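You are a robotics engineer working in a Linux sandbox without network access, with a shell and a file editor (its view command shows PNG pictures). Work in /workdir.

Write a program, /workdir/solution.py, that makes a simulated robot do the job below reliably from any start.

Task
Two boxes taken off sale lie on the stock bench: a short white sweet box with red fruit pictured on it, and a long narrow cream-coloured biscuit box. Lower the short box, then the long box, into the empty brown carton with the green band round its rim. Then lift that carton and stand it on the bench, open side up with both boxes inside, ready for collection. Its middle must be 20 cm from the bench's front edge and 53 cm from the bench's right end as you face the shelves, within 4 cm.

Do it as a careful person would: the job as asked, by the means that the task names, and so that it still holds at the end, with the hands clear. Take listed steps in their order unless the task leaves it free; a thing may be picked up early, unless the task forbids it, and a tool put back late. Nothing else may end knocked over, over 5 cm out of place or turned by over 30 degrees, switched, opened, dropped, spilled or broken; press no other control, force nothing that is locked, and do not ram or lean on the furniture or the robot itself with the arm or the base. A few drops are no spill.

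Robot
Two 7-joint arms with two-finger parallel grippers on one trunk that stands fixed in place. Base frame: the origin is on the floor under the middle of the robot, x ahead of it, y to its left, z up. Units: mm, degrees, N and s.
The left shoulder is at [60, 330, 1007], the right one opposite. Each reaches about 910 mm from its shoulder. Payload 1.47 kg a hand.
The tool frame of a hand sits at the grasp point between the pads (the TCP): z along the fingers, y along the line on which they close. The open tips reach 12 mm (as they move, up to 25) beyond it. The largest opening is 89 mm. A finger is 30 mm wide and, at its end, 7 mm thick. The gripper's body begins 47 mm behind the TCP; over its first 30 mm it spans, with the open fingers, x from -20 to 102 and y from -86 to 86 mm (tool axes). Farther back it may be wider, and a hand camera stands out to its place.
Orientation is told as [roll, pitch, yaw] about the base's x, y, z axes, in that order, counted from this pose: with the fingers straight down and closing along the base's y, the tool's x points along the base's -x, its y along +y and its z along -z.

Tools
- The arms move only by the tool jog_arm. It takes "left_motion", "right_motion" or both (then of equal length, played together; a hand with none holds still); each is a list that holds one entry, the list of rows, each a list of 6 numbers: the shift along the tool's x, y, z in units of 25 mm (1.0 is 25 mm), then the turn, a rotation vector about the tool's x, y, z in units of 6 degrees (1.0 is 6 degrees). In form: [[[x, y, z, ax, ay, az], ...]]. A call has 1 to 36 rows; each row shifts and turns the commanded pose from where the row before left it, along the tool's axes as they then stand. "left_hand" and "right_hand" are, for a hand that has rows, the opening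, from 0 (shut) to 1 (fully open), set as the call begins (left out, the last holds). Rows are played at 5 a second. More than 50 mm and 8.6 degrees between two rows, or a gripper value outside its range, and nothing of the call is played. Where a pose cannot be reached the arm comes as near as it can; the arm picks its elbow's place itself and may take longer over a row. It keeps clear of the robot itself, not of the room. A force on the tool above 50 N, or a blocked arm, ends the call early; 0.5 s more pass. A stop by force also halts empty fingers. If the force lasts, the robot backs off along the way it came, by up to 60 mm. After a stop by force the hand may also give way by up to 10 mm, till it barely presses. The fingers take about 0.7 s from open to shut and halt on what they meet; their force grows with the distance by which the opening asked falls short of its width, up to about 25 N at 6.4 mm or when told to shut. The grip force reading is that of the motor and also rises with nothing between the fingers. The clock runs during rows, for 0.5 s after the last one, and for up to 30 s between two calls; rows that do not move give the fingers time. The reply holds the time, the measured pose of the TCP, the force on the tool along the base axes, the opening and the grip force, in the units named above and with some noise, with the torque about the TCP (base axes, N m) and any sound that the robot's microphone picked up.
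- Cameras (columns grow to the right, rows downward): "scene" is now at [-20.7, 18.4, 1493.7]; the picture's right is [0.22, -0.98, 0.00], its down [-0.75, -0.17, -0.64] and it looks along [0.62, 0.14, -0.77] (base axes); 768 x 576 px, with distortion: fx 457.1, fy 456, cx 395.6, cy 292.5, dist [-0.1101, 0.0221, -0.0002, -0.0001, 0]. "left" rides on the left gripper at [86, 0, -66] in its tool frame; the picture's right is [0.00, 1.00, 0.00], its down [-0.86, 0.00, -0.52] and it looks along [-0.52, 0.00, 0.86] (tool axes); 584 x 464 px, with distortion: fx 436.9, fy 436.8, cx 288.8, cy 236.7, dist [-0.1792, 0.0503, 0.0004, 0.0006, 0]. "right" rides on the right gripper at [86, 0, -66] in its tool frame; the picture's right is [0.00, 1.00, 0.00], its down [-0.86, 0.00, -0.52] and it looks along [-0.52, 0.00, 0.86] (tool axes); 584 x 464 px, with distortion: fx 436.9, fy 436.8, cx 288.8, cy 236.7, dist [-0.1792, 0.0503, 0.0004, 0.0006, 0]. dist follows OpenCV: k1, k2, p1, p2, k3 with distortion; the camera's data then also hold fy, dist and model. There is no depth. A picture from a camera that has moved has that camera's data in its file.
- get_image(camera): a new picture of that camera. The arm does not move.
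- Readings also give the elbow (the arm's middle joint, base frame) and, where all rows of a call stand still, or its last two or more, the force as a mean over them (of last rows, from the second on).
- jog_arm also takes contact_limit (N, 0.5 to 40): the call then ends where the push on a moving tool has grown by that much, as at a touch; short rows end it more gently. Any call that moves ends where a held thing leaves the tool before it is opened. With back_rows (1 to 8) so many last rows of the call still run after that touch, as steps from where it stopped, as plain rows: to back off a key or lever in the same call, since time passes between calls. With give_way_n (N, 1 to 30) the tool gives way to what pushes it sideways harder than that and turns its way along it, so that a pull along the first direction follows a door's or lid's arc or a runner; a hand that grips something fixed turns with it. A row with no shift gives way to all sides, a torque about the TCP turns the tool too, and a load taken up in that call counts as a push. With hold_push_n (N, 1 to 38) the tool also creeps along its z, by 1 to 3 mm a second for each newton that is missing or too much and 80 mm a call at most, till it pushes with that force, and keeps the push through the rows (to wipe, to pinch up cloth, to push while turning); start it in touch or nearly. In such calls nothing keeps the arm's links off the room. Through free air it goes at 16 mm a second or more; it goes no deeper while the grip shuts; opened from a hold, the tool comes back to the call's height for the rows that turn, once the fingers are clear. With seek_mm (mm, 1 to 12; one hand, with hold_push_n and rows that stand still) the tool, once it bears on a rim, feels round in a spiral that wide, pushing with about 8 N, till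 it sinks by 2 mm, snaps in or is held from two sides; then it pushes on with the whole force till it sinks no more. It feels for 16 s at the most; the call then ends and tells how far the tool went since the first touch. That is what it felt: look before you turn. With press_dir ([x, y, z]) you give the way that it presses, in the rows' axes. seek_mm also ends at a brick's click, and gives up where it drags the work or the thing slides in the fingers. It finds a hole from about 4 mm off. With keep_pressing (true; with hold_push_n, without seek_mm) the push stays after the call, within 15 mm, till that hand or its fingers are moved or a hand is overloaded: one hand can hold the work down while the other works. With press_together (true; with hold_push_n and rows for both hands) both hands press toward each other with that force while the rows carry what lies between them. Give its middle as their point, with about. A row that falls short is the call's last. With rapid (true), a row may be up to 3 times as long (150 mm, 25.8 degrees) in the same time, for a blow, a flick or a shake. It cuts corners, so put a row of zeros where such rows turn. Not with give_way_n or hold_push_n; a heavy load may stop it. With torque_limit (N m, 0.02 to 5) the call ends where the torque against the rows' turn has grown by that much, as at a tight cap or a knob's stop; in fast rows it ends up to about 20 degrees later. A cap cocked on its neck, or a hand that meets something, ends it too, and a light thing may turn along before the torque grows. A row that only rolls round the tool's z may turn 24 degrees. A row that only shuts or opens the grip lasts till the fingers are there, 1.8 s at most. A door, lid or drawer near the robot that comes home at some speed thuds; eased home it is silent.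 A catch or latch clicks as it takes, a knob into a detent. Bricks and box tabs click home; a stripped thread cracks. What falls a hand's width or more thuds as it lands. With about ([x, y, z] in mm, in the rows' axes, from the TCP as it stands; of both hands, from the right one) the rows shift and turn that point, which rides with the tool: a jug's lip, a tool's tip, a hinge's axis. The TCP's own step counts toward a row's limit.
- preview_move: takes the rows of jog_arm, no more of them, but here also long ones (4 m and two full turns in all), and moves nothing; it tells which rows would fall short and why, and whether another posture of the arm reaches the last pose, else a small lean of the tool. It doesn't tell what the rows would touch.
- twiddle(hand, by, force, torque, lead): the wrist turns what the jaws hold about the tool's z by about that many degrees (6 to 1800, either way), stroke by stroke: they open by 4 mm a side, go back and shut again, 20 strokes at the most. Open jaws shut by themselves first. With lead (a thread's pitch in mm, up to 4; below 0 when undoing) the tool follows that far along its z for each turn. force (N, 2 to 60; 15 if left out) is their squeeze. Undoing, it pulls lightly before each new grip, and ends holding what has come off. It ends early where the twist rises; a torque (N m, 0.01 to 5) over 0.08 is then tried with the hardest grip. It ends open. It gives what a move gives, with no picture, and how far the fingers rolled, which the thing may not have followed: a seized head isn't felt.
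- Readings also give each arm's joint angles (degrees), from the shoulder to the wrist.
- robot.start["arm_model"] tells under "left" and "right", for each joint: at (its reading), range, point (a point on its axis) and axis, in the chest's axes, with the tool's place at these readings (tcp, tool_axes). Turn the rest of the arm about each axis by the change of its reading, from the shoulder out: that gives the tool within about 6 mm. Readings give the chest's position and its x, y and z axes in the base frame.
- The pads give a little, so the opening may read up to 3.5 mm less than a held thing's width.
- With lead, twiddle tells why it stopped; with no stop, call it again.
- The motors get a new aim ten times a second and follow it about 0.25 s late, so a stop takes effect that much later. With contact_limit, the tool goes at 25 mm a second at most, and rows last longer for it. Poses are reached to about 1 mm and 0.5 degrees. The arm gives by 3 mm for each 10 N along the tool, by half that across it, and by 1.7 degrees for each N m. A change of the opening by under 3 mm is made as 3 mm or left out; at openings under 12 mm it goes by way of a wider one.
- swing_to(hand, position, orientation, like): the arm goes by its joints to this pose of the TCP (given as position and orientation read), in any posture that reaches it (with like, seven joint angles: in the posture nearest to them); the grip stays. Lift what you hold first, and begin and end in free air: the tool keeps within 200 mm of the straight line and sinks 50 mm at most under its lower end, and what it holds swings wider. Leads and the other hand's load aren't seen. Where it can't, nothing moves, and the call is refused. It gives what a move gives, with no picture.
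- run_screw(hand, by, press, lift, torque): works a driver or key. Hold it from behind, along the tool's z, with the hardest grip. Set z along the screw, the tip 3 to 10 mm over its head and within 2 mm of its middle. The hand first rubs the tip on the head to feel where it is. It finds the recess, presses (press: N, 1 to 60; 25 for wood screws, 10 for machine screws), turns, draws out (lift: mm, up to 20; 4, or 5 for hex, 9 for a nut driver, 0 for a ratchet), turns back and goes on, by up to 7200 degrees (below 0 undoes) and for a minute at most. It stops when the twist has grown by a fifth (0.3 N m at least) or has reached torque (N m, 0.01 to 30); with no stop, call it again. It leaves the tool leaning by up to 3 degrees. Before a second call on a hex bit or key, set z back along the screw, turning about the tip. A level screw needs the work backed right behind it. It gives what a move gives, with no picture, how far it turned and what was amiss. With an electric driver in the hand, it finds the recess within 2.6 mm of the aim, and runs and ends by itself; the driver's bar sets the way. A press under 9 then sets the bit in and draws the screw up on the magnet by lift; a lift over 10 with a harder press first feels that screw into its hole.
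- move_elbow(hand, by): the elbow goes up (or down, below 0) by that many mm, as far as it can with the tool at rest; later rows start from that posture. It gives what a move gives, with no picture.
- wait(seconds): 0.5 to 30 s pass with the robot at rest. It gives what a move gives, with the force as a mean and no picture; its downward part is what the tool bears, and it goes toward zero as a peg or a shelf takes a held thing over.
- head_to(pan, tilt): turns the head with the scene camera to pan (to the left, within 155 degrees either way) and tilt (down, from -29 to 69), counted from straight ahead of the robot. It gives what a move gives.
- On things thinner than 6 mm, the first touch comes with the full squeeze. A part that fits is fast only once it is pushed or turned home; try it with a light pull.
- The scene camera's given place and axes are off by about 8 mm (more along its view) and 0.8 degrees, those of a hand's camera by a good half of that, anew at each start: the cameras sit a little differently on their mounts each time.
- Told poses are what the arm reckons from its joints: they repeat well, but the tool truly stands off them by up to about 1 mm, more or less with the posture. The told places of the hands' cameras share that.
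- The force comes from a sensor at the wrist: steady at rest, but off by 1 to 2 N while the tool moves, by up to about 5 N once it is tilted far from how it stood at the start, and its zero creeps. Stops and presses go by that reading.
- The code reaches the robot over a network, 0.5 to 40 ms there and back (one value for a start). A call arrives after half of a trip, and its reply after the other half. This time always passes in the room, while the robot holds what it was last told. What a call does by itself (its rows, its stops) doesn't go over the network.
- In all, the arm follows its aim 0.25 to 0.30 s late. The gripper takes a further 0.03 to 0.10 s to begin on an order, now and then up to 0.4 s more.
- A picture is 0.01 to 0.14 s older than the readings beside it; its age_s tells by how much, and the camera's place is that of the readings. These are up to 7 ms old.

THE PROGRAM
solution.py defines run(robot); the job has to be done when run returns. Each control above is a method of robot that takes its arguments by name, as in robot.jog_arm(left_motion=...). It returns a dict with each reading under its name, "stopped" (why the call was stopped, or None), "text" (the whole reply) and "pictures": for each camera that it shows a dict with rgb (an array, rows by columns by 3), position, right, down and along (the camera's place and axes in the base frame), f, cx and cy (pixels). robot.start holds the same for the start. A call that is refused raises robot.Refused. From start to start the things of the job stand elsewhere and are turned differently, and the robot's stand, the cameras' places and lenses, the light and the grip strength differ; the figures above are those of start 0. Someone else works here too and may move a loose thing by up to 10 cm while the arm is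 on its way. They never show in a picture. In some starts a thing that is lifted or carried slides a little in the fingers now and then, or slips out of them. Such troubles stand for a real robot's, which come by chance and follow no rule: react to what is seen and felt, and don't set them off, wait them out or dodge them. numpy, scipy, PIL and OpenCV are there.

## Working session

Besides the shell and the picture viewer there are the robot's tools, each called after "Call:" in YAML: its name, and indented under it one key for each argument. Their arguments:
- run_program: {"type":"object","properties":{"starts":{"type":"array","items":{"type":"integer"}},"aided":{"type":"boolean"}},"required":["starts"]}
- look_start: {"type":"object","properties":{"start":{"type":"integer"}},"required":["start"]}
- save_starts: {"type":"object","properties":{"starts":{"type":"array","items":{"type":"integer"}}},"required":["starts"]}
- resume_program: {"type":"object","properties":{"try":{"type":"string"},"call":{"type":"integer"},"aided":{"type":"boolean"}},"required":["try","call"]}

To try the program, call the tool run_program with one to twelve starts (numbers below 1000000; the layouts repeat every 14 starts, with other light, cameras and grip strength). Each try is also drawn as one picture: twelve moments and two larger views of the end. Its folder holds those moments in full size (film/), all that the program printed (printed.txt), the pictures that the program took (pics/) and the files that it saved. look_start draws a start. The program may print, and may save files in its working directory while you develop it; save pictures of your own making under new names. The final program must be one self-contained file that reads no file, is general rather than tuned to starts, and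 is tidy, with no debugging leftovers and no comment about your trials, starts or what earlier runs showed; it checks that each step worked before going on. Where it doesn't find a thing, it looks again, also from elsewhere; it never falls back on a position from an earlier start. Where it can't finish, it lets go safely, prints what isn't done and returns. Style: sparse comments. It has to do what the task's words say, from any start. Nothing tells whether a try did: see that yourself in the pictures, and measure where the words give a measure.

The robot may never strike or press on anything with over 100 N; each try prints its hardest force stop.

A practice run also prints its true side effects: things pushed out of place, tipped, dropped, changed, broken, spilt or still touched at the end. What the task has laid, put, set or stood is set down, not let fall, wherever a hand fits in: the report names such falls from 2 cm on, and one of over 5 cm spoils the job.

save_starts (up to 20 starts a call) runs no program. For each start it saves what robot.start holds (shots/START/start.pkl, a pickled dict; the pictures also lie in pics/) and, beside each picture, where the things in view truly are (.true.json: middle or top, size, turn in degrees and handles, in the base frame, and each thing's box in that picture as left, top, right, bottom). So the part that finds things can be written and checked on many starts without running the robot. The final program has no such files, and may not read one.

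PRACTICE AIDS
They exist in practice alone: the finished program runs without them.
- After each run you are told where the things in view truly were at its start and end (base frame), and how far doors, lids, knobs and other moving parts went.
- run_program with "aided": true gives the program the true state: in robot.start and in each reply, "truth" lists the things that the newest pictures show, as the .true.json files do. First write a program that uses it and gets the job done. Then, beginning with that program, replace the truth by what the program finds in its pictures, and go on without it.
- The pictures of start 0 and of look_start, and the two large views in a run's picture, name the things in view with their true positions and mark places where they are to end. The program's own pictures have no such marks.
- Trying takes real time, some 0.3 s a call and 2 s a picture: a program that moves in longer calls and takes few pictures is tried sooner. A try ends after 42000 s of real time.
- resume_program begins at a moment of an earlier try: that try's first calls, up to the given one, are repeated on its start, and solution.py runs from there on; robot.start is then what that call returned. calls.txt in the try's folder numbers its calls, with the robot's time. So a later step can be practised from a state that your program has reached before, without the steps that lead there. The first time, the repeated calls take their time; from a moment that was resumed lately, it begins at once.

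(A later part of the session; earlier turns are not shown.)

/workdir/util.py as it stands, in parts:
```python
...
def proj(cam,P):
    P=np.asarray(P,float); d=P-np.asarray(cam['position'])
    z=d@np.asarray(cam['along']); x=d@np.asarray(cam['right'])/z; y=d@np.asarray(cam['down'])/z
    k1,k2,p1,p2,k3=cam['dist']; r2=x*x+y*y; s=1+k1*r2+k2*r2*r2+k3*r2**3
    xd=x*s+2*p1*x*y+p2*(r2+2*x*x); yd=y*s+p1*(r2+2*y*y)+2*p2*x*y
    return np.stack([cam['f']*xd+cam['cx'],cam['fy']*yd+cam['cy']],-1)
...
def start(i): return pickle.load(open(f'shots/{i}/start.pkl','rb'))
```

Call:
look_start:
  start: 8

```text
time_s: 0.0
left_position: [379.0, 97.5, 1210.7]
left_orientation: [0.1, 0.1, 0.0]
left_wrist_force: [0.0, 0.0, 0.0]
left_ft_torque: [0.0, 0.0, 0.0]
left_width: 88.8
left_gripper_force: 0.0
left_joint angles: [43.1, -9.7, -5.9, 86.5, -1.1, 103.2, -143.0]
left_elbow: [64.9, 332.0, 1305.0]
right_position: [287.8, -138.4, 1279.2]
right_orientation: [0.0, 0.0, 0.2]
right_wrist_force: [0.0, 0.0, 0.0]
right_ft_torque: [0.0, 0.0, 0.0]
right_width: 88.8
right_gripper_force: 0.0
right_joint angles: [47.7, -19.4, -4.9, 82.2, -1.9, 117.2, -137.9]
right_elbow: [31.1, -369.0, 1301.0]
chest position: [-0.1, 0.1, 1007.0]
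chest axes: [[1.0, -0.0002, 0.0], [0.0002, 1.0, 0.0], [0.0, 0.0, 1.0]]
head pan, tilt: [-0.9, 47.8]
pictures: runs/002_start8/pics/000_scene.png, runs/002_start8/pics/000_right.png, runs/002_start8/pics/000_left.png
```

View /workdir/runs/002_start8/pics/000_scene.png

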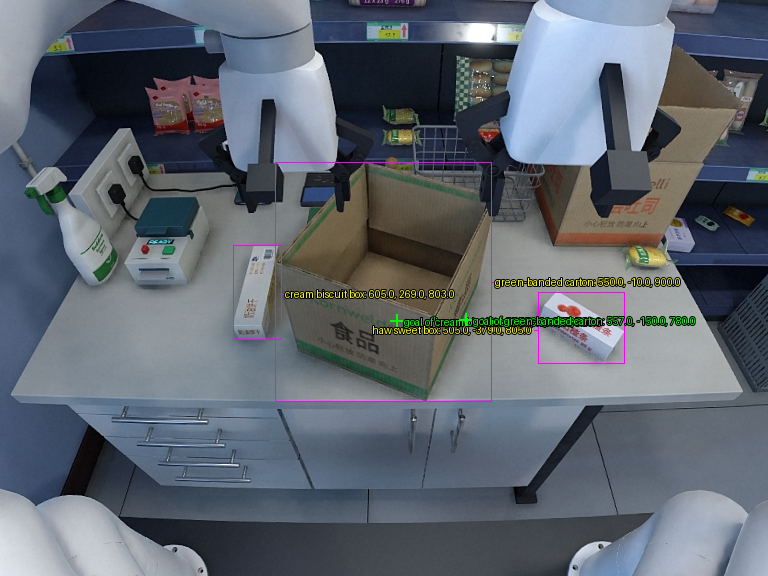

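```bash
cd /workdir; ls runs runs/*
```

```text
runs:
002_start8

runs/002_start8:
pics
```

```bash
cd /workdir; cat > kin.py <<'EOF'
import numpy as np
from scipy.spatial.transform import Rotation as Rot
R0=np.diag([-1.,1,-1])
def rpy2R(o): return Rot.from_euler('xyz',o,degrees=True).as_matrix()@R0
def R2rpy(R): return Rot.from_matrix(R@R0).as_euler('xyz',degrees=True)
def rot(axis,deg):
    a=np.asarray(axis,float); return Rot.from_rotvec(a/np.linalg.norm(a)*np.radians(deg)).as_matrix()
class Chain:
    def __init__(s,start,h):
        m=start['arm_model'][h]; C=np.array(start['chest axes']).T; c=np.array(start['chest position'])
        s.q0=np.array(m['at']); s.lim=np.array(m['range']); s.pt=np.array(m['point'])@C.T+c; s.ax=np.array(m['axis'])@C.T
        s.ax/=np.linalg.norm(s.ax,axis=1)[:,None]
        s.tcp=C@np.array(m['tcp'])+c; s.R=C@np.array(m['tool_axes']).T
    def fk(s,q):
        R=np.eye(3); t=np.zeros(3); P=[];A=[]
        for i in range(7):
            P.append(R@s.pt[i]+t); A.append(R@s.ax[i])
            Ri=rot(s.ax[i],q[i]-s.q0[i]); t=t+R@(s.pt[i]-Ri@s.pt[i]); R=R@Ri
        return R@s.tcp+t,R@s.R,np.array(P),np.array(A)
    def ik(s,p,R,q):
        q=np.array(q,float)
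        for it in range(200):
            pp,RR,P,A=s.fk(q)
            e=np.r_[p-pp,200*Rot.from_matrix(R@RR.T).as_rotvec()]
            if np.linalg.norm(e)<.05: break
            J=np.vstack([np.cross(A,pp-P).T,200*A.T])
            e*=min(1,40/np.linalg.norm(e))
            q=np.clip(q+np.degrees(J.T@np.linalg.solve(J@J.T+25*np.eye(6),e)),s.lim[:,0],s.lim[:,1])
        return q,np.linalg.norm(e)
EOF
cat > solution.py <<'EOF'
import numpy as np, pickle, time
from scipy.spatial.transform import Rotation as Rot
R0=np.diag([-1.,1,-1])
def rpy2R(o): return Rot.from_euler('xyz',o,degrees=True).as_matrix()@R0
def R2rpy(R): return Rot.from_matrix(R@R0).as_euler('xyz',degrees=True)
def rot(axis,deg):
    a=np.asarray(axis,float); return Rot.from_rotvec(a/np.linalg.norm(a)*np.radians(deg)).as_matrix()
def run(robot):
    S={'r':robot.start}; log=[]
    def pose(h): return np.array(S['r'][h+'_position']),rpy2R(S['r'][h+'_orientation'])
    def rows(h,p,R,n=None):
        p0,Ra=pose(h); rv=Rot.from_matrix(Ra.T@R).as_rotvec()
        n=n or int(max(1,np.ceil(np.linalg.norm(p-p0)/35),np.ceil(np.degrees(np.linalg.norm(rv))/8)))
        out=[];Rc=Ra
        for i in range(n):
            out.append(list(Rc.T@(p-p0)/n/25)+list(np.degrees(rv)/n/6)); Rc=Rc@Rot.from_rotvec(rv/n).as_matrix()
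        return [out]
    def go(h,p,R,**k):
        r=robot.jog_arm(**{h+'_motion':rows(h,np.array(p,float),R)},**k); S['r']=r
        print(h,p,np.round(R2rpy(R)),'->',r[h+'_position'],r[h+'_orientation'],r[h+'_joint angles'],r[h+'_elbow'],r[h+'_width'],r['stopped'],r['time_s'],list(r.get('pictures',{})))
        return r
    def pic(c,tag):
        r=robot.get_image(camera=c); log.append((tag,c,r,S['r'])); return r
    Z=[0,0,1];Y=[0,1,0]
    r=go('left',[400,300,1250],rot(Z,90)@R0); print(r['text'])
    go('right',[400,-300,1250],rot(Z,-90)@R0)
    go('left',[480,330,1280],rot(Y,-31)@rot(Z,180)@R0)
    go('right',[480,-330,1280],rot(Y,-31)@rot(Z,180)@R0)
    r=robot.head_to(pan=0,tilt=48); print(r['text']); S['r']=r
    r=pic('scene','survey'); print(r.keys(), r['text'])
    pic('left','survey');pic('right','survey')
    print(robot.preview_move(left_motion=rows('left',np.array([700,0,1100.]),rot(Z,180)@R0,4)))
    go('right',[350,-450,1250],rot(Z,180)@R0)
    robot.head_to(pan=20,tilt=20)
    go('left',[420,160,1300],rot(Z,180)@R0); pic('scene','g180')
    go('left',[420,160,1300],rot(Z,20)@R0); pic('scene','g20')
    go('left',[420,160,1300],rot(Z,20)@R0,left_hand=0.62);go('left',[420,160,1300],rot(Z,20)@R0); pic('scene','g20half'); pic('left','half')
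    go('left',[420,160,1300],rot(Z,20)@R0,left_hand=0.0);go('left',[420,160,1300],rot(Z,20)@R0); pic('scene','g20shut'); pic('left','shut')
    go('left',[420,160,1300],rot(Z,110)@R0); pic('scene','g110')
    robot.head_to(pan=20,tilt=35)
    go('left',[560,300,1080],rot(Z,180)@R0,left_hand=1); pic('scene','far'); pic('left','far')
    pickle.dump(log,open('log.pkl','wb'))
EOF
```

```text
(no output)
```

Call:
run_program:
  starts: [0]

```text
start 0: the program ran to its end; ended at 33 s after 29 calls; force stops 0; side effects: none; picture: runs/003_start0/film.png
truly, at the start (base frame, mm): haw sweet box middle [726.0, -246.0, 805.0], turned -145.0 degrees; green-banded carton middle [606.0, 53.0, 900.0], turned -164.0 degrees; cream biscuit box middle [557.0, 414.0, 803.0], turned 80.0 degrees; stock bench top [767.0, -50.0, 780.0], turned -90.0 degrees
truly, at the end (base frame, mm): haw sweet box middle [726.0, -246.0, 805.0], turned -145.0 degrees; green-banded carton middle [606.0, 53.0, 900.0], turned -164.0 degrees; cream biscuit box middle [557.0, 414.0, 803.0], turned 80.0 degrees; stock bench top [767.0, -50.0, 780.0], turned -90.0 degrees; print key middle [724.0, 420.0, 851.0], slid to -0.0 (shut 0.0, open 4.0); printer power switch middle [724.0, 472.0, 856.0], slid to 14.0 (shut 0.0, open 14.0); surface spray trigger middle [698.0, 610.0, 1005.0], turned to -0.0 degrees (shut 0.0, open 20.0); printer lid middle [819.0, 450.0, 872.0], turned to -0.0 degrees (shut 0.0, open 105.0); label printer middle [773.0, 450.0, 815.0], turned -90.0 degrees; surface spray middle [735.0, 610.0, 915.0], turned 0.0 degrees; top drawer middle [661.0, 405.0, 671.0], slid to 0.0 (shut 0.0, open 475.0)
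truly, parts that move: surface spray trigger turns from 0 (shut) to 20 (open) degrees: -0 at the start, -0 to -0 on the way, -0 at the end; front flap of the carton of toast turns from -90 (shut) to 60 (open) degrees: 9 at the start, 9 to 9 on the way, 9 at the end; print key slides from 0 (shut) to 4 (open) mm: -0 at the start, -0 to -0 on the way, -0 at the end; printer power switch slides from 0 (shut) to 14 (open) mm: 14 at the start, 14 to 14 on the way, 14 at the end; printer lid turns from 0 (shut) to 105 (open) degrees: -0 at the start, -0 to -0 on the way, -0 at the end; top drawer slides from 0 (shut) to 475 (open) mm: 0 at the start, 0 to 0 on the way, 0 at the end
 1291.0]
right_position: [479.4, -329.8, 1280.4]
right_orientation: [0.4, 31.1, 179.9]
right_wrist_force: [0.0, -1.4, 0.1]
right_ft_torque: [0.21, 0.04, 0.07]
right_width: 88.7
right_gripper_force: 0.0
right_joint angles: [1.7, -26.8, -0.9, 102.4, -1.3, 73.4, 1.0]
right_elbow: [-25.0, -333.2, 1291.9]
chest position: [-0.2, -0.2, 1006.8]
chest axes: [[1.0, 0.0, 0.0], [0.0, 1.0, 0.0], [0.0, 0.0, 1.0]]
head pan, tilt: [0.0, 48.0]
dict_keys(['stopped', 'text', 'taken', 'pictures']) taken
{'stopped': None, 'text': 'left hand would fall short: row 4 (row 4: the arm is stretched; short by 106.0 mm and 8.0 degrees; no clear posture reaches the last pose from here; it does with the tool turned by [-21.0, -21.0, 0.0] degrees about the base axes)', 'left hand would fall short': 'row 4 (row 4: the arm is stretched; short by 106.0 mm and 8.0 degrees; no clear posture reaches the last pose from here; it does with the tool turned by [-21.0, -21.0, 0.0] degrees about the base axes)', 'pictures': {}}
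right [350, -450, 1250] [  0.   0. 180.] -> [350.6, -450.3, 1249.2] [-0.4, 0.1, 179.8] [-1.8, -21.2, -13.8, 89.1, -4.9, 111.5, -16.3] [1.1, -341.1, 1299.1] 88.7 None 14.8 []
left [420, 160, 1300] [  0.   0. 180.] -> [420.7, 159.3, 1300.3] [0.0, -0.2, -179.9] [21.0, 5.5, 4.9, 51.1, -0.4, 123.6, 25.8] [132.9, 297.1, 1294.0] 88.7 None 18.0 []
left [420, 160, 1300] [ 0.  0. 20.] -> [420.2, 160.4, 1300.5] [-0.2, 0.2, 19.8] [14.1, 5.4, 12.8, 51.3, -1.1, 123.5, -134.0] [133.1, 300.0, 1294.0] 88.7 None 22.7 []
left [420, 160, 1300] [ 0.  0. 20.] -> [420.0, 159.6, 1300.9] [-0.2, -0.4, 20.1] [14.2, 4.8, 12.8, 52.1, -1.4, 122.8, -133.7] [129.9, 300.0, 1295.1] 54.8 None 23.5 []
left [420, 160, 1300] [ 0.  0. 20.] -> [420.0, 159.6, 1300.0] [0.3, 0.1, 20.0] [14.4, 5.7, 12.9, 50.9, -1.7, 123.8, -133.6] [135.0, 299.0, 1293.0] 54.8 None 24.2 []
left [420, 160, 1300] [ 0.  0. 20.] -> [419.7, 160.5, 1299.1] [-0.1, 0.1, 20.1] [14.0, 4.9, 12.7, 52.2, -1.1, 123.0, -133.8] [130.9, 300.1, 1295.1] 0.0 None 25.6 []
left [420, 160, 1300] [ 0.  0. 20.] -> [420.4, 159.8, 1300.0] [-0.1, 0.2, 20.1] [14.2, 5.4, 12.8, 51.4, -1.2, 123.4, -133.7] [132.9, 299.1, 1294.1] 0.0 None 26.3 []
left [420, 160, 1300] [  0.   0. 110.] -> [420.5, 159.9, 1299.9] [-0.1, 0.0, 110.1] [17.3, 5.2, 9.3, 51.7, -1.1, 123.2, -44.0] [131.9, 299.0, 1293.8] 0.0 None 29.4 []
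left [560, 300, 1080] [  0.   0. 180.] -> [560.2, 300.8, 1081.8] [-0.1, 0.0, 180.0] [5.2, 4.6, -1.9, 92.6, 0.1, 82.8, 3.2] [135.8, 325.1, 1295.1] 88.7 None 32.9 []
```

```bash
cd /workdir; ls runs/003_start0 runs/003_start0/pics; head -12 runs/003_start0/printed.txt | cut -c1-250; grep -n "^left \[\|^right \[" runs/003_start0/printed.txt | head -4; cat runs/003_start0/calls.txt | cut -c1-150 | head -12; python3 -c "
from util import *
L=pickle.load(open('runs/003_start0/log.pkl','rb'))
print([(t,c) for t,c,_,_ in L])
ims=[r['pictures'][c]['rgb'][:,:,::-1] for t,c,r,_ in L[:3]]
W=np.zeros((576+464,1168,3),np.uint8); W[:576,:768]=ims[0]; W[576:,:584]=ims[1]; W[576:,584:]=ims[2]
cv2.imwrite('view/a.png',W)
"
```

```text
runs/003_start0:
calls.txt
film
film.png
log.pkl
pics
printed.txt
solution.py

runs/003_start0/pics:
000_left.json
000_left.png
000_right.json
000_right.png
000_scene.json
000_scene.png
008_scene.json
008_scene.png
009_left.json
009_left.png
010_right.json
010_right.png
016_scene.json
016_scene.png
018_scene.json
018_scene.png
021_scene.json
021_scene.png
022_left.json
022_left.png
025_scene.json
025_scene.png
026_left.json
026_left.png
028_scene.json
028_scene.png
031_scene.json
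031_scene.png
032_left.json
032_left.png
left [400, 300, 1250] [ 0.  0. 90.] -> [400.4, 299.3, 1250.5] [0.1, 0.0, 89.9] [34.6, -16.8, -21.2, 84.4, -6.4, 111.3, -78.1] [39.9, 366.9, 1301.8] 88.7 None 3.0 []
time_s: 3.0
left_position: [400.4, 299.3, 1250.5]
left_orientation: [0.1, 0.0, 89.9]
left_wrist_force: [0.1, -0.2, 0.0]
left_ft_torque: [0.02, 0.01, 0.0]
left_width: 88.7
left_gripper_force: 0.1
left_joint angles: [34.6, -16.8, -21.2, 84.4, -6.4, 111.3, -78.1]
left_elbow: [39.9, 366.9, 1301.8]
right_position: [297.5, -117.7, 1264.5]
right_orientation: [0.0, 0.0, 0.0]
1:left [400, 300, 1250] [ 0.  0. 90.] -> [400.4, 299.3, 1250.5] [0.1, 0.0, 89.9] [34.6, -16.8, -21.2, 84.4, -6.4, 111.3, -78.1] [39.9, 366.9, 1301.8] 88.7 None 3.0 []
23:right [400, -300, 1250] [  0.   0. -90.] -> [400.4, -299.5, 1250.3] [-0.2, 0.2, -89.8] [21.2, -15.7, -11.9, 84.4, -3.2, 111.1, -81.6] [36.1, -351.0, 1303.0] 88.7 None 5.9 []
24:left [480, 330, 1280] [  0.  31. 180.] -> [479.2, 329.9, 1280.1] [-0.2, 31.1, -179.9] [14.7, -27.4, -9.1, 102.4, -7.5, 73.8, 5.8] [-24.1, 360.9, 1291.0] 88.7 None 8.8 []
25:right [480, -330, 1280] [  0.  31. 180.] -> [479.5, -330.1, 1280.6] [0.3, 31.1, 179.7] [1.7, -26.8, -0.9, 102.3, -1.3, 73.4, 1.2] [-25.0, -333.2, 1291.9] 88.7 None 11.8 []
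1 3.0 s jog_arm
2 5.9 s jog_arm
3 8.8 s jog_arm
4 11.8 s jog_arm
5 12.9 s head_to
6 12.9 s get_image
7 13.0 s get_image
8 13.0 s get_image
9 13.0 s preview_move
10 14.8 s jog_arm
11 16.1 s head_to
12 18.0 s jog_arm
[('survey', 'scene'), ('survey', 'left'), ('survey', 'right'), ('g180', 'scene'), ('g20', 'scene'), ('g20half', 'scene'), ('half', 'left'), ('g20shut', 'scene'), ('shut', 'left'), ('g110', 'scene'), ('far', 'scene'), ('far', 'left')]
```

View /workdir/view/a.png

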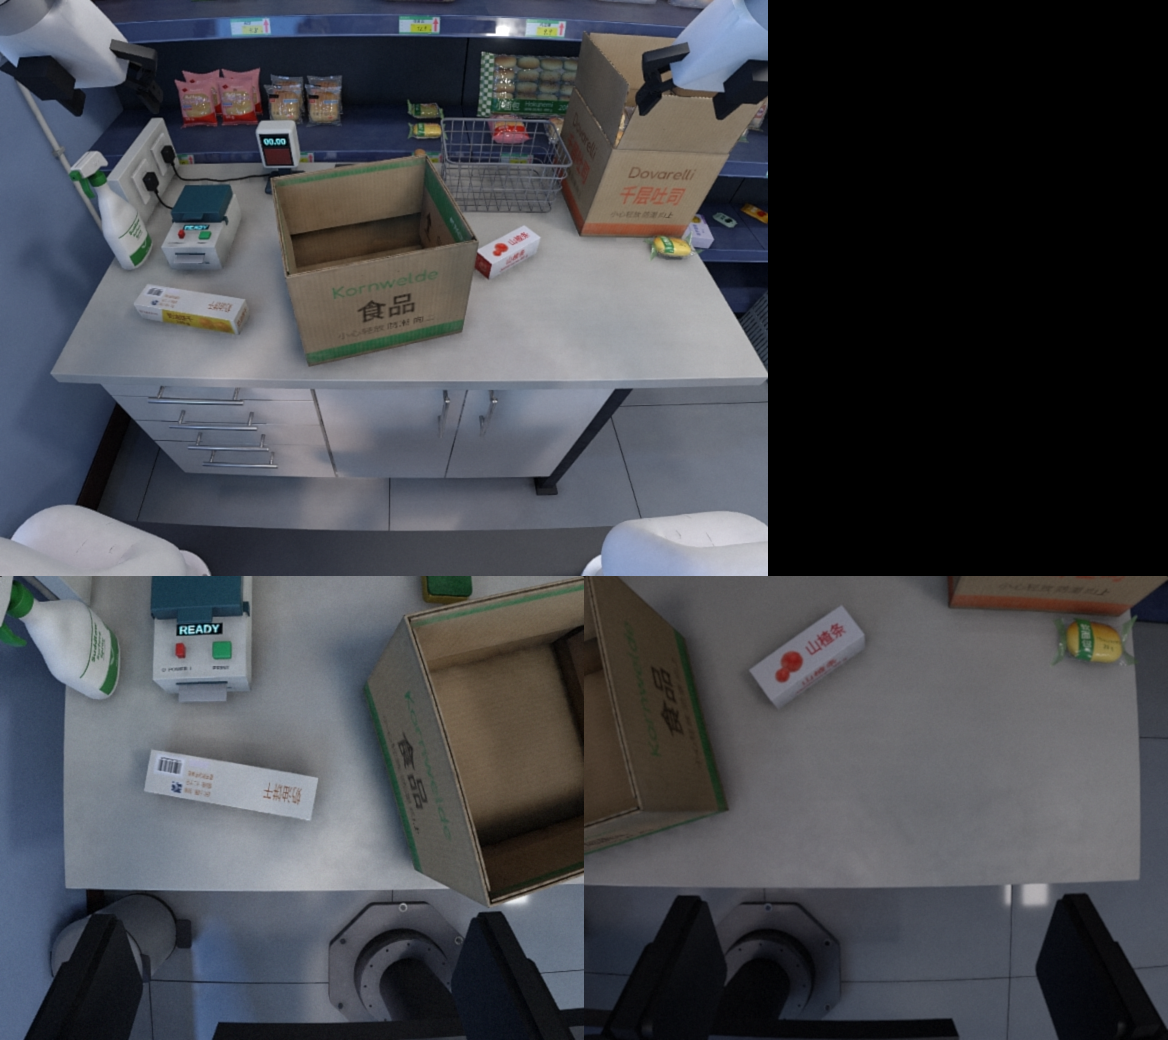

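```bash
cd /workdir; cat > g.py <<'EOF'
from util import *; from kin import *
L=pickle.load(open('runs/003_start0/log.pkl','rb'))
D={(t,c):(r['pictures'][c],s) for t,c,r,s in L}
def tv(key,axis):
    cam,s=D[key]; p=np.array(s['left_position']); R=rpy2R(s['left_orientation'])
    a=np.arange(-150,150,.8); z=np.arange(-340,40,.8)
    P=p+a[None,:,None]*R[:,axis]+z[:,None,None]*R[:,2]
    uv=proj(cam,P).astype(np.float32); im=cv2.remap(cam['rgb'][:,:,::-1],uv[...,0],uv[...,1],cv2.INTER_CUBIC)
    im=np.clip(255*(im/255.)**.7,0,255).astype(np.uint8)
    for v in range(-150,150,50):
        x=int((v+150)/.8); cv2.line(im,(x,0),(x,500),(0,255,255),1); cv2.putText(im,str(v),(x+2,470),0,.4,(0,255,255))
    for v in range(-300,40,50):
        y=int((v+340)/.8); cv2.line(im,(0,y),(400,y),(0,255,255),1); cv2.putText(im,str(v),(2,y-2),0,.4,(0,255,255))
    return im
A=[tv(('g180','scene'),1),tv(('g20','scene'),1),tv(('g20half','scene'),1),tv(('g20shut','scene'),1)]
B=[tv(('g110','scene'),0)]
far=cv2.resize(D[('far','scene')][0]['rgb'][:,:,::-1],(633,475))
h=cv2.resize(D[('half','left')][0]['rgb'][:,:,::-1],(492,391)); h=np.vstack([h,np.zeros((84,492,3),np.uint8)])
cv2.imwrite('view/a.png',np.vstack([np.hstack(A),np.hstack(B+[far,h])]))
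EOF
python3 g.py
```

```text
(no output)
```

View /workdir/view/a.png

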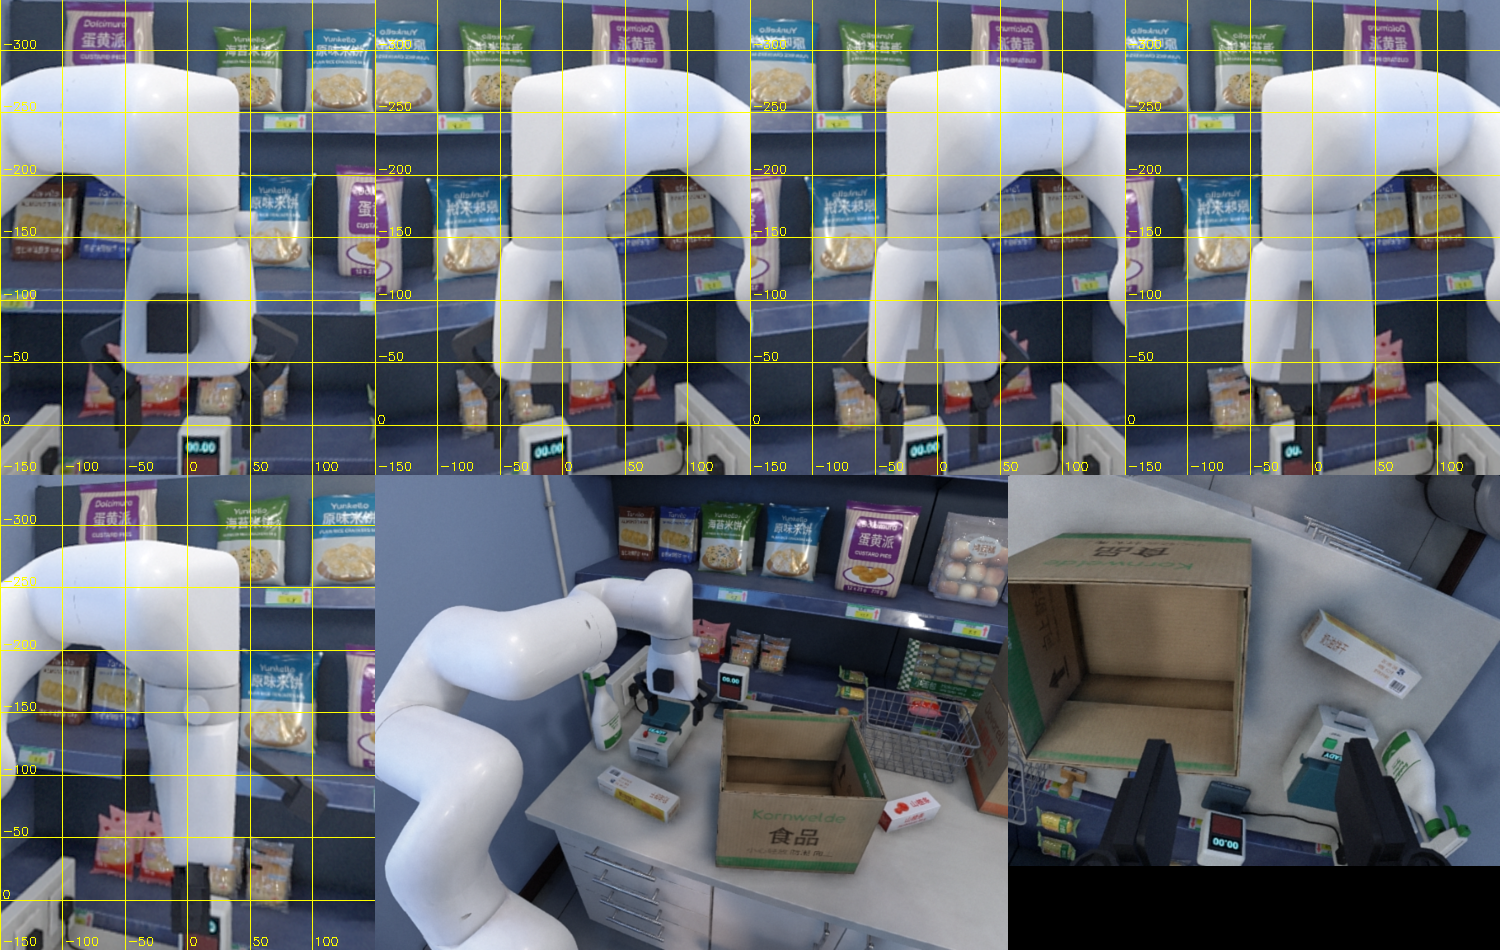

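```bash
cd /workdir; cat > g.py <<'EOF'
from util import *; from kin import *
L=pickle.load(open('runs/003_start0/log.pkl','rb'))
D={(t,c):(r['pictures'][c],s) for t,c,r,s in L}
def cv(cam,z):
    a=np.arange(-180,180,.5); R=rot([0,0,1],16)
    P=np.array([606,53,z])-a[:,None,None]*R[:,0]-a[None,:,None]*R[:,1]
    uv=proj(cam,P).astype(np.float32); im=cv2.remap(cam['rgb'][:,:,::-1],uv[...,0],uv[...,1],cv2.INTER_CUBIC)
    im=np.clip(255*(im/255.)**.6,0,255).astype(np.uint8)
    for sx in(-1,1):
        for sy in(-1,1): cv2.drawMarker(im,(int(360+sy*305),int(360+sx*266)),(255,0,255),0,20)
    return im
cv2.imwrite('view/a.png',np.hstack([cv(D[('half','left')][0],1020),cv(D[('far','left')][0],1020) if 0 else cv(D[('survey','left')][0],1020)]))
EOF
python3 g.py
```

```text
(no output)
```

View /workdir/view/a.png

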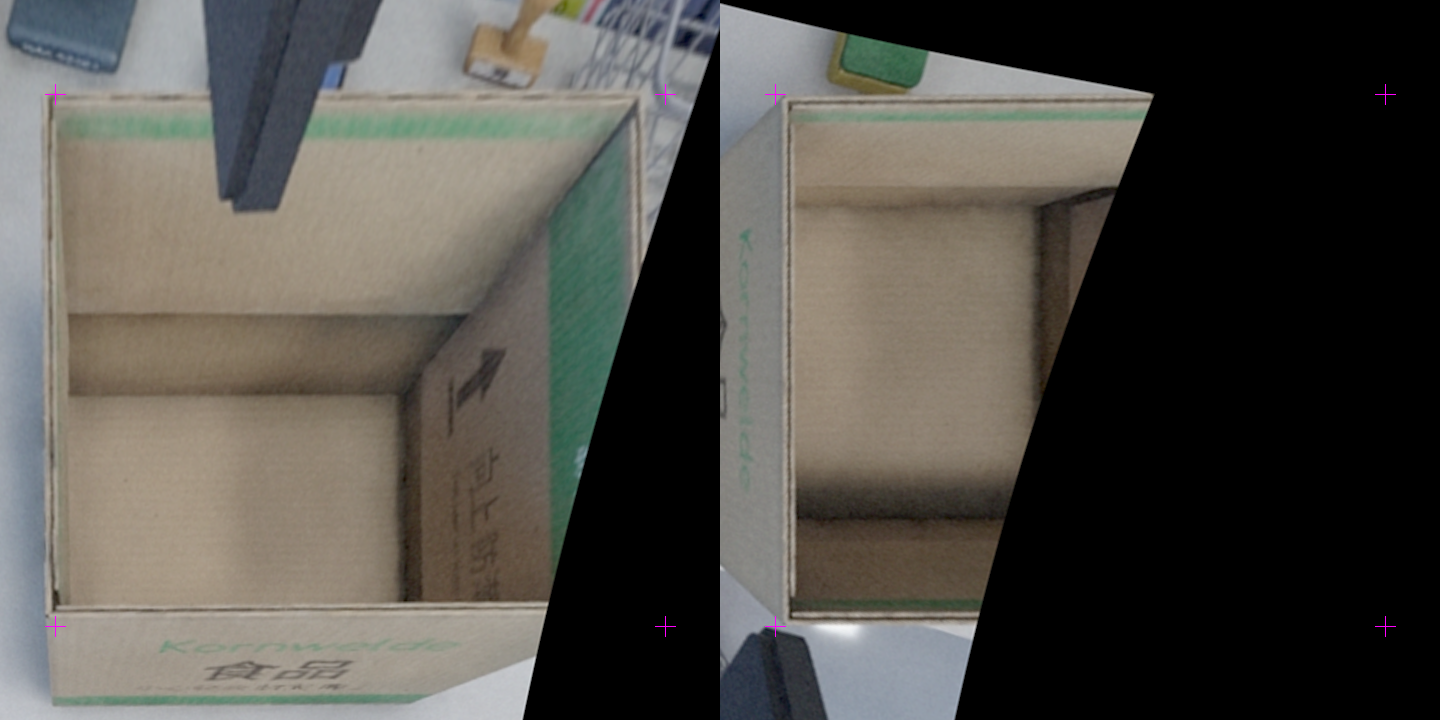

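```bash
cd /workdir; mkdir -p src; cat > src/a_base.py <<'EOF'
"""Pack the sweet box and the biscuit box into the green-banded carton, then stand it ready for collection."""
import cv2
import numpy as np
from scipy.optimize import least_squares
from scipy.spatial import cKDTree
from scipy.spatial.transform import Rotation

BENCH_Z = 780.0
SHORT, LONG, CARTON = "sweet box", "biscuit box", "carton"
SIZE = {SHORT: (150.0, 52.0, 50.0), LONG: (222.0, 56.0, 46.0), CARTON: (298.0, 260.0, 240.0)}
WALL = 7.0
GOAL_FROM_FRONT, GOAL_FROM_RIGHT = 200.0, 530.0

SIDE = {"left": 1, "right": -1}
SHOULDER = {hand: np.array([60.0, 330.0 * s, 1007.0]) for hand, s in SIDE.items()}
UPPER_ARM, FOREARM, FOREARM_BEND = 297.7, 351.2, np.radians(12.75)
WRIST_BACK, WRIST_ASIDE, MAX_SPAN = 247.0, 76.0, 634.0
FULL_OPEN = 89.0
X, Y, Z = np.eye(3)
FINGERS_DOWN = np.diag([-1.0, 1.0, -1.0])


class GiveUp(Exception):
    pass


# ---------------------------------------------------------------- geometry

def norm(v):
    return np.linalg.norm(v, axis=-1)


def dot(a, b):
    return (a * b).sum(-1)


def unit(v):
    return v / np.maximum(norm(v), 1e-9)[..., None]


def wrap(degrees, period=360.0):
    return (degrees + period / 2) % period - period / 2


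def turn(rotvec):
    """Rotation matrices from rotation vectors in degrees."""
    rotvec = np.array(rotvec, float)
    return Rotation.from_rotvec(rotvec.reshape(-1, 3), degrees=True).as_matrix().reshape(rotvec.shape + (3,))


def turn_of(matrix):
    return Rotation.from_matrix(matrix).as_rotvec(degrees=True)


def about(axis, degrees):
    return turn(np.multiply.outer(degrees, axis))


def apply(matrix, v):
    return (matrix @ np.asarray(v, float)[..., None])[..., 0]


def heading(v):
    return np.degrees(np.arctan2(v[..., 1], v[..., 0]))


def grid(*axes):
    return [a.ravel() for a in np.meshgrid(*axes, indexing="ij")]


def tool_axes(yaw, pitch=0.0):
    """Fingers down with the tool's x toward yaw, then pitched so that they point that way too."""
    return about(Z, np.add(yaw, 180.0)) @ FINGERS_DOWN @ about(Y, pitch)


# ---------------------------------------------------------------- arm

def posture(hand, p, R):
    """Wrist centre, forearm direction, wrist offset direction and span of the arm with its elbow up."""
    z = R[..., 2]
    back = p - WRIST_BACK * z
    fore = (back - SHOULDER[hand]) * [1, 1, 0]
    for _ in range(4):
        aside = unit(fore - dot(fore, z)[..., None] * z)
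        wrist = back - WRIST_ASIDE * aside
        span = norm(wrist - SHOULDER[hand])
        out = unit(wrist - SHOULDER[hand])
        cos = (FOREARM ** 2 + span ** 2 - UPPER_ARM ** 2) / (2 * FOREARM * span)
        bend = (np.arccos(np.clip(cos, -1, 1)) + FOREARM_BEND)[..., None]
        fore = out * np.cos(bend) - unit(Z - out[..., 2:] * out) * np.sin(bend)
    return wrist, fore, aside, span


def reachable(hand, p, R, slack=3.0):
    _, fore, aside, span = posture(hand, p, R)
    return ((span < MAX_SPAN + slack) & (span > 230) & (dot(fore, R[..., 2]) < np.cos(np.radians(18)))
            & (dot(aside, R[..., 0]) > np.cos(np.radians(155))))


def leaned(hand, p, R):
    """R, leaned away from the shoulder as far as the reach demands."""
    axis = unit(np.cross(p - SHOULDER[hand], Z))
    angle = np.zeros(np.shape(p)[:-1])
    for _ in range(5):
        span = posture(hand, p, turn(axis * angle[..., None]) @ R)[3]
        angle = np.clip(angle + (span - MAX_SPAN) / 4.0, 0, 45)
    return turn(axis * angle[..., None]) @ R


def split_axes(hand, p, R):
    """Tilt and yaw of the tool; the yaw is unwrapped so that the last joint's stop is never crossed."""
    axis = np.cross(-Z, R[:, 2])
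    tilt = unit(axis) * np.degrees(np.arctan2(norm(axis), -R[2, 2]))
    outward = heading(p - SHOULDER[hand])
    return tilt, outward + wrap(heading(turn(-tilt) @ R[:, 0]) - outward)


def line(hand, start, end, step=30.0, count=None):
    """Poses along the straight way from start to end, without the start."""
    (tilt0, yaw0), (tilt1, yaw1) = split_axes(hand, *start), split_axes(hand, *end)
    angle = np.hypot(norm(tilt1 - tilt0), yaw1 - yaw0)
    count = count or int(max(1, np.ceil(norm(end[0] - start[0]) / step), np.ceil(angle / 7.0)))
    t = np.arange(1, count + 1) / count
    p = start[0] + np.outer(t, end[0] - start[0])
    return p, turn(tilt0 + np.outer(t, tilt1 - tilt0)) @ tool_axes(yaw0 + t * (yaw1 - yaw0))


def rows_for(start, p, R):
    """jog_arm rows that lead through these poses, cut up where a step would be too long."""
    rows, (p0, R0) = [], start
    for p1, R1 in zip(p, R):
        twist = turn_of(R0.T @ R1)
        parts = int(max(1, np.ceil(norm(p1 - p0) / 48.0), np.ceil(norm(twist) / 8.4)))
        for k in range(parts):
            shift = (R0 @ turn(twist * k / parts)).T @ (p1 - p0) / parts
            rows.append([*map(float, shift / 25.0), *map(float, twist / parts / 6.0)])
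        p0, R0 = p1, R1
    return rows
EOF
cat > src/collect.py <<'EOF'
import pickle
def run(robot):
    S={'r':robot.start}; log=[]
    def pose(h): return np.array(S['r'][h+'_position']),Rotation.from_euler('xyz',S['r'][h+'_orientation'],degrees=True).as_matrix()@FINGERS_DOWN
    def go(T):
        n=max(len(line(h,pose(h),T[h])[0]) for h in T)
        S['r']=r=robot.jog_arm(**{h+'_motion':[rows_for(pose(h),*line(h,pose(h),T[h],count=n))] for h in T})
        for h in T: print(h,np.round(pose(h)[0]-T[h][0],1),np.round(turn_of(pose(h)[1].T@T[h][1]),1),r[h+'_joint angles'],r['stopped'],np.round(posture(h,*T[h])[3]))
    def pic(c,tag):
        r=robot.get_image(camera=c); log.append((tag,c,r['pictures'][c],{k:v for k,v in S['r'].items() if k not in('pictures','text')},r.get('truth')))
    for c in ('left','right','scene'): log.append(('v0',c,robot.start['pictures'][c],{k:v for k,v in S['r'].items() if k not in('pictures','text')},robot.start.get('truth')))
    robot.head_to(pan=-4,tilt=48)
    go({h:(np.array([470,s*230,1250.]),tool_axes(-s*100,8)) for h,s in SIDE.items()})
    pic('left','v1');pic('right','v1')
    go({h:(np.array([540,s*320,1280.]),tool_axes(0,33)) for h,s in SIDE.items()})
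    pic('left','v2');pic('right','v2')
    go({h:(np.array([460,s*370,1260.]),tool_axes(s*105,-12)) for h,s in SIDE.items()})
    pic('left','v3');pic('right','v3');pic('scene','v3')
    pickle.dump(log,open('log.pkl','wb'))
EOF
cat src/a_base.py src/collect.py > solution.py
```

```text
(no output)
```

Call:
run_program:
  starts: [10]
  aided: true

```text
start 10: the program ran to its end; ended at 12 s after 11 calls; force stops 0; side effects: none; picture: runs/004_start10/film.png
truly, at the start (base frame, mm): haw sweet box middle [708.0, -330.0, 805.0], turned 102.0 degrees; green-banded carton middle [663.0, -132.0, 900.0], turned -91.0 degrees; cream biscuit box middle [504.0, 345.0, 803.0], turned 175.0 degrees; stock bench top [768.0, -50.0, 780.0], turned -90.0 degrees
truly, at the end (base frame, mm): haw sweet box middle [708.0, -330.0, 805.0], turned 102.0 degrees; green-banded carton middle [663.0, -132.0, 900.0], turned -91.0 degrees; cream biscuit box middle [504.0, 345.0, 803.0], turned 175.0 degrees; stock bench top [768.0, -50.0, 780.0], turned -90.0 degrees; surface spray trigger middle [698.0, 610.0, 1005.0], turned to -0.0 degrees (shut 0.0, open 20.0); front flap of the carton of toast middle [799.0, -575.0, 1086.0], turned to 9.0 degrees (shut -90.0, open 60.0)
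truly, parts that move: front flap of the carton of toast turns from -90 (shut) to 60 (open) degrees: 9 at the start, 9 to 9 on the way, 9 at the end; surface spray trigger turns from 0 (shut) to 20 (open) degrees: -0 at the start, -0 to -0 on the way, -0 at the end
left [ 0.2  0.4 -0.1] [-0.  -0.   0.1] [18.5, 0.0, -10.0, 69.2, 8.5, 110.7, -88.4] None 597.0
right [ 0.6 -0.4 -0.1] [-0.2  0.1 -0.1] [53.5, 0.4, -45.4, 68.8, 8.8, 111.1, -88.7] None 597.0
left [ 0.2 -0.9  0.3] [ 0.3  0.1 -0.3] [7.9, -17.6, -4.7, 96.1, -3.0, 68.5, 2.9] None 522.0
right [-0.7  0.3 -0.1] [-0.2 -0.  -0.2] [41.5, -21.2, -28.7, 95.9, -17.1, 70.3, 12.8] None 522.0
left [-0.8  0.2 -0.2] [ 0.3 -0.   0.2] [-5.9, -4.9, -7.2, 73.7, 12.1, 110.0, 96.4] None 588.0
right [0.4 0.2 0.3] [-0.1  0.1 -0.1] [23.2, -5.3, -33.3, 73.1, 9.7, 109.9, 98.4] None 588.0
```

```bash
cd /workdir; python3 -c "
from util import *
L=pickle.load(open('runs/004_start10/log.pkl','rb'))
D={(t,c):p['rgb'][:,:,::-1] for t,c,p,_,_ in L}
f=lambda k: cv2.resize(D[k],(438,348),interpolation=cv2.INTER_AREA)
W=np.vstack([np.hstack([f(('v%d'%i,c)) for i in range(1,4)]+[f(('v3' ,'scene') if c=='left' else ('v0',c))]) for c in ('left','right')])
cv2.imwrite('view/a.png',W)
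print(L[-1][4])
"
```

```text
[{'name': 'haw sweet box', 'centre': [708.0, -330.0, 805.0], 'size': [52.0, 150.0, 50.0], 'yaw': 102.0, 'tilt': 0, 'foot_top_z': [780.0, 830.0]}, {'name': 'green-banded carton', 'centre': [663.0, -132.0, 900.0], 'size': [266.0, 305.0, 240.0], 'yaw': -91.0, 'tilt': 0, 'foot_top_z': [780.0, 1020.0]}, {'name': 'cream biscuit box', 'centre': [504.0, 345.0, 803.0], 'size': [222.0, 56.0, 46.0], 'yaw': 175.0, 'tilt': 0, 'foot_top_z': [780.0, 826.0]}, {'name': 'stock bench', 'top': [768.0, -50.0, 780.0], 'size': [1320.0, 675.0], 'yaw': -90.0}, {'name': 'surface spray trigger', 'centre': [698.0, 610.0, 1005.0], 'handles': [[691.0, 610.0, 1000.0]], 'moves': 'turns', 'axis': [0.0, -1.0, 0.0], 'pivot': [702.0, 610.0, 1028.0], 'now': -0.0, 'shut_open': [0.0, 20.0]}, {'name': 'front flap of the carton of toast', 'centre': [799.0, -575.0, 1086.0], 'handles': [[790.0, -575.0, 1145.0]], 'moves': 'turns', 'axis': [0.0, -1.0, 0.0], 'pivot': [810.0, -575.0, 1022.0], 'now': 9.0, 'shut_open': [-90.0, 60.0]}]
```

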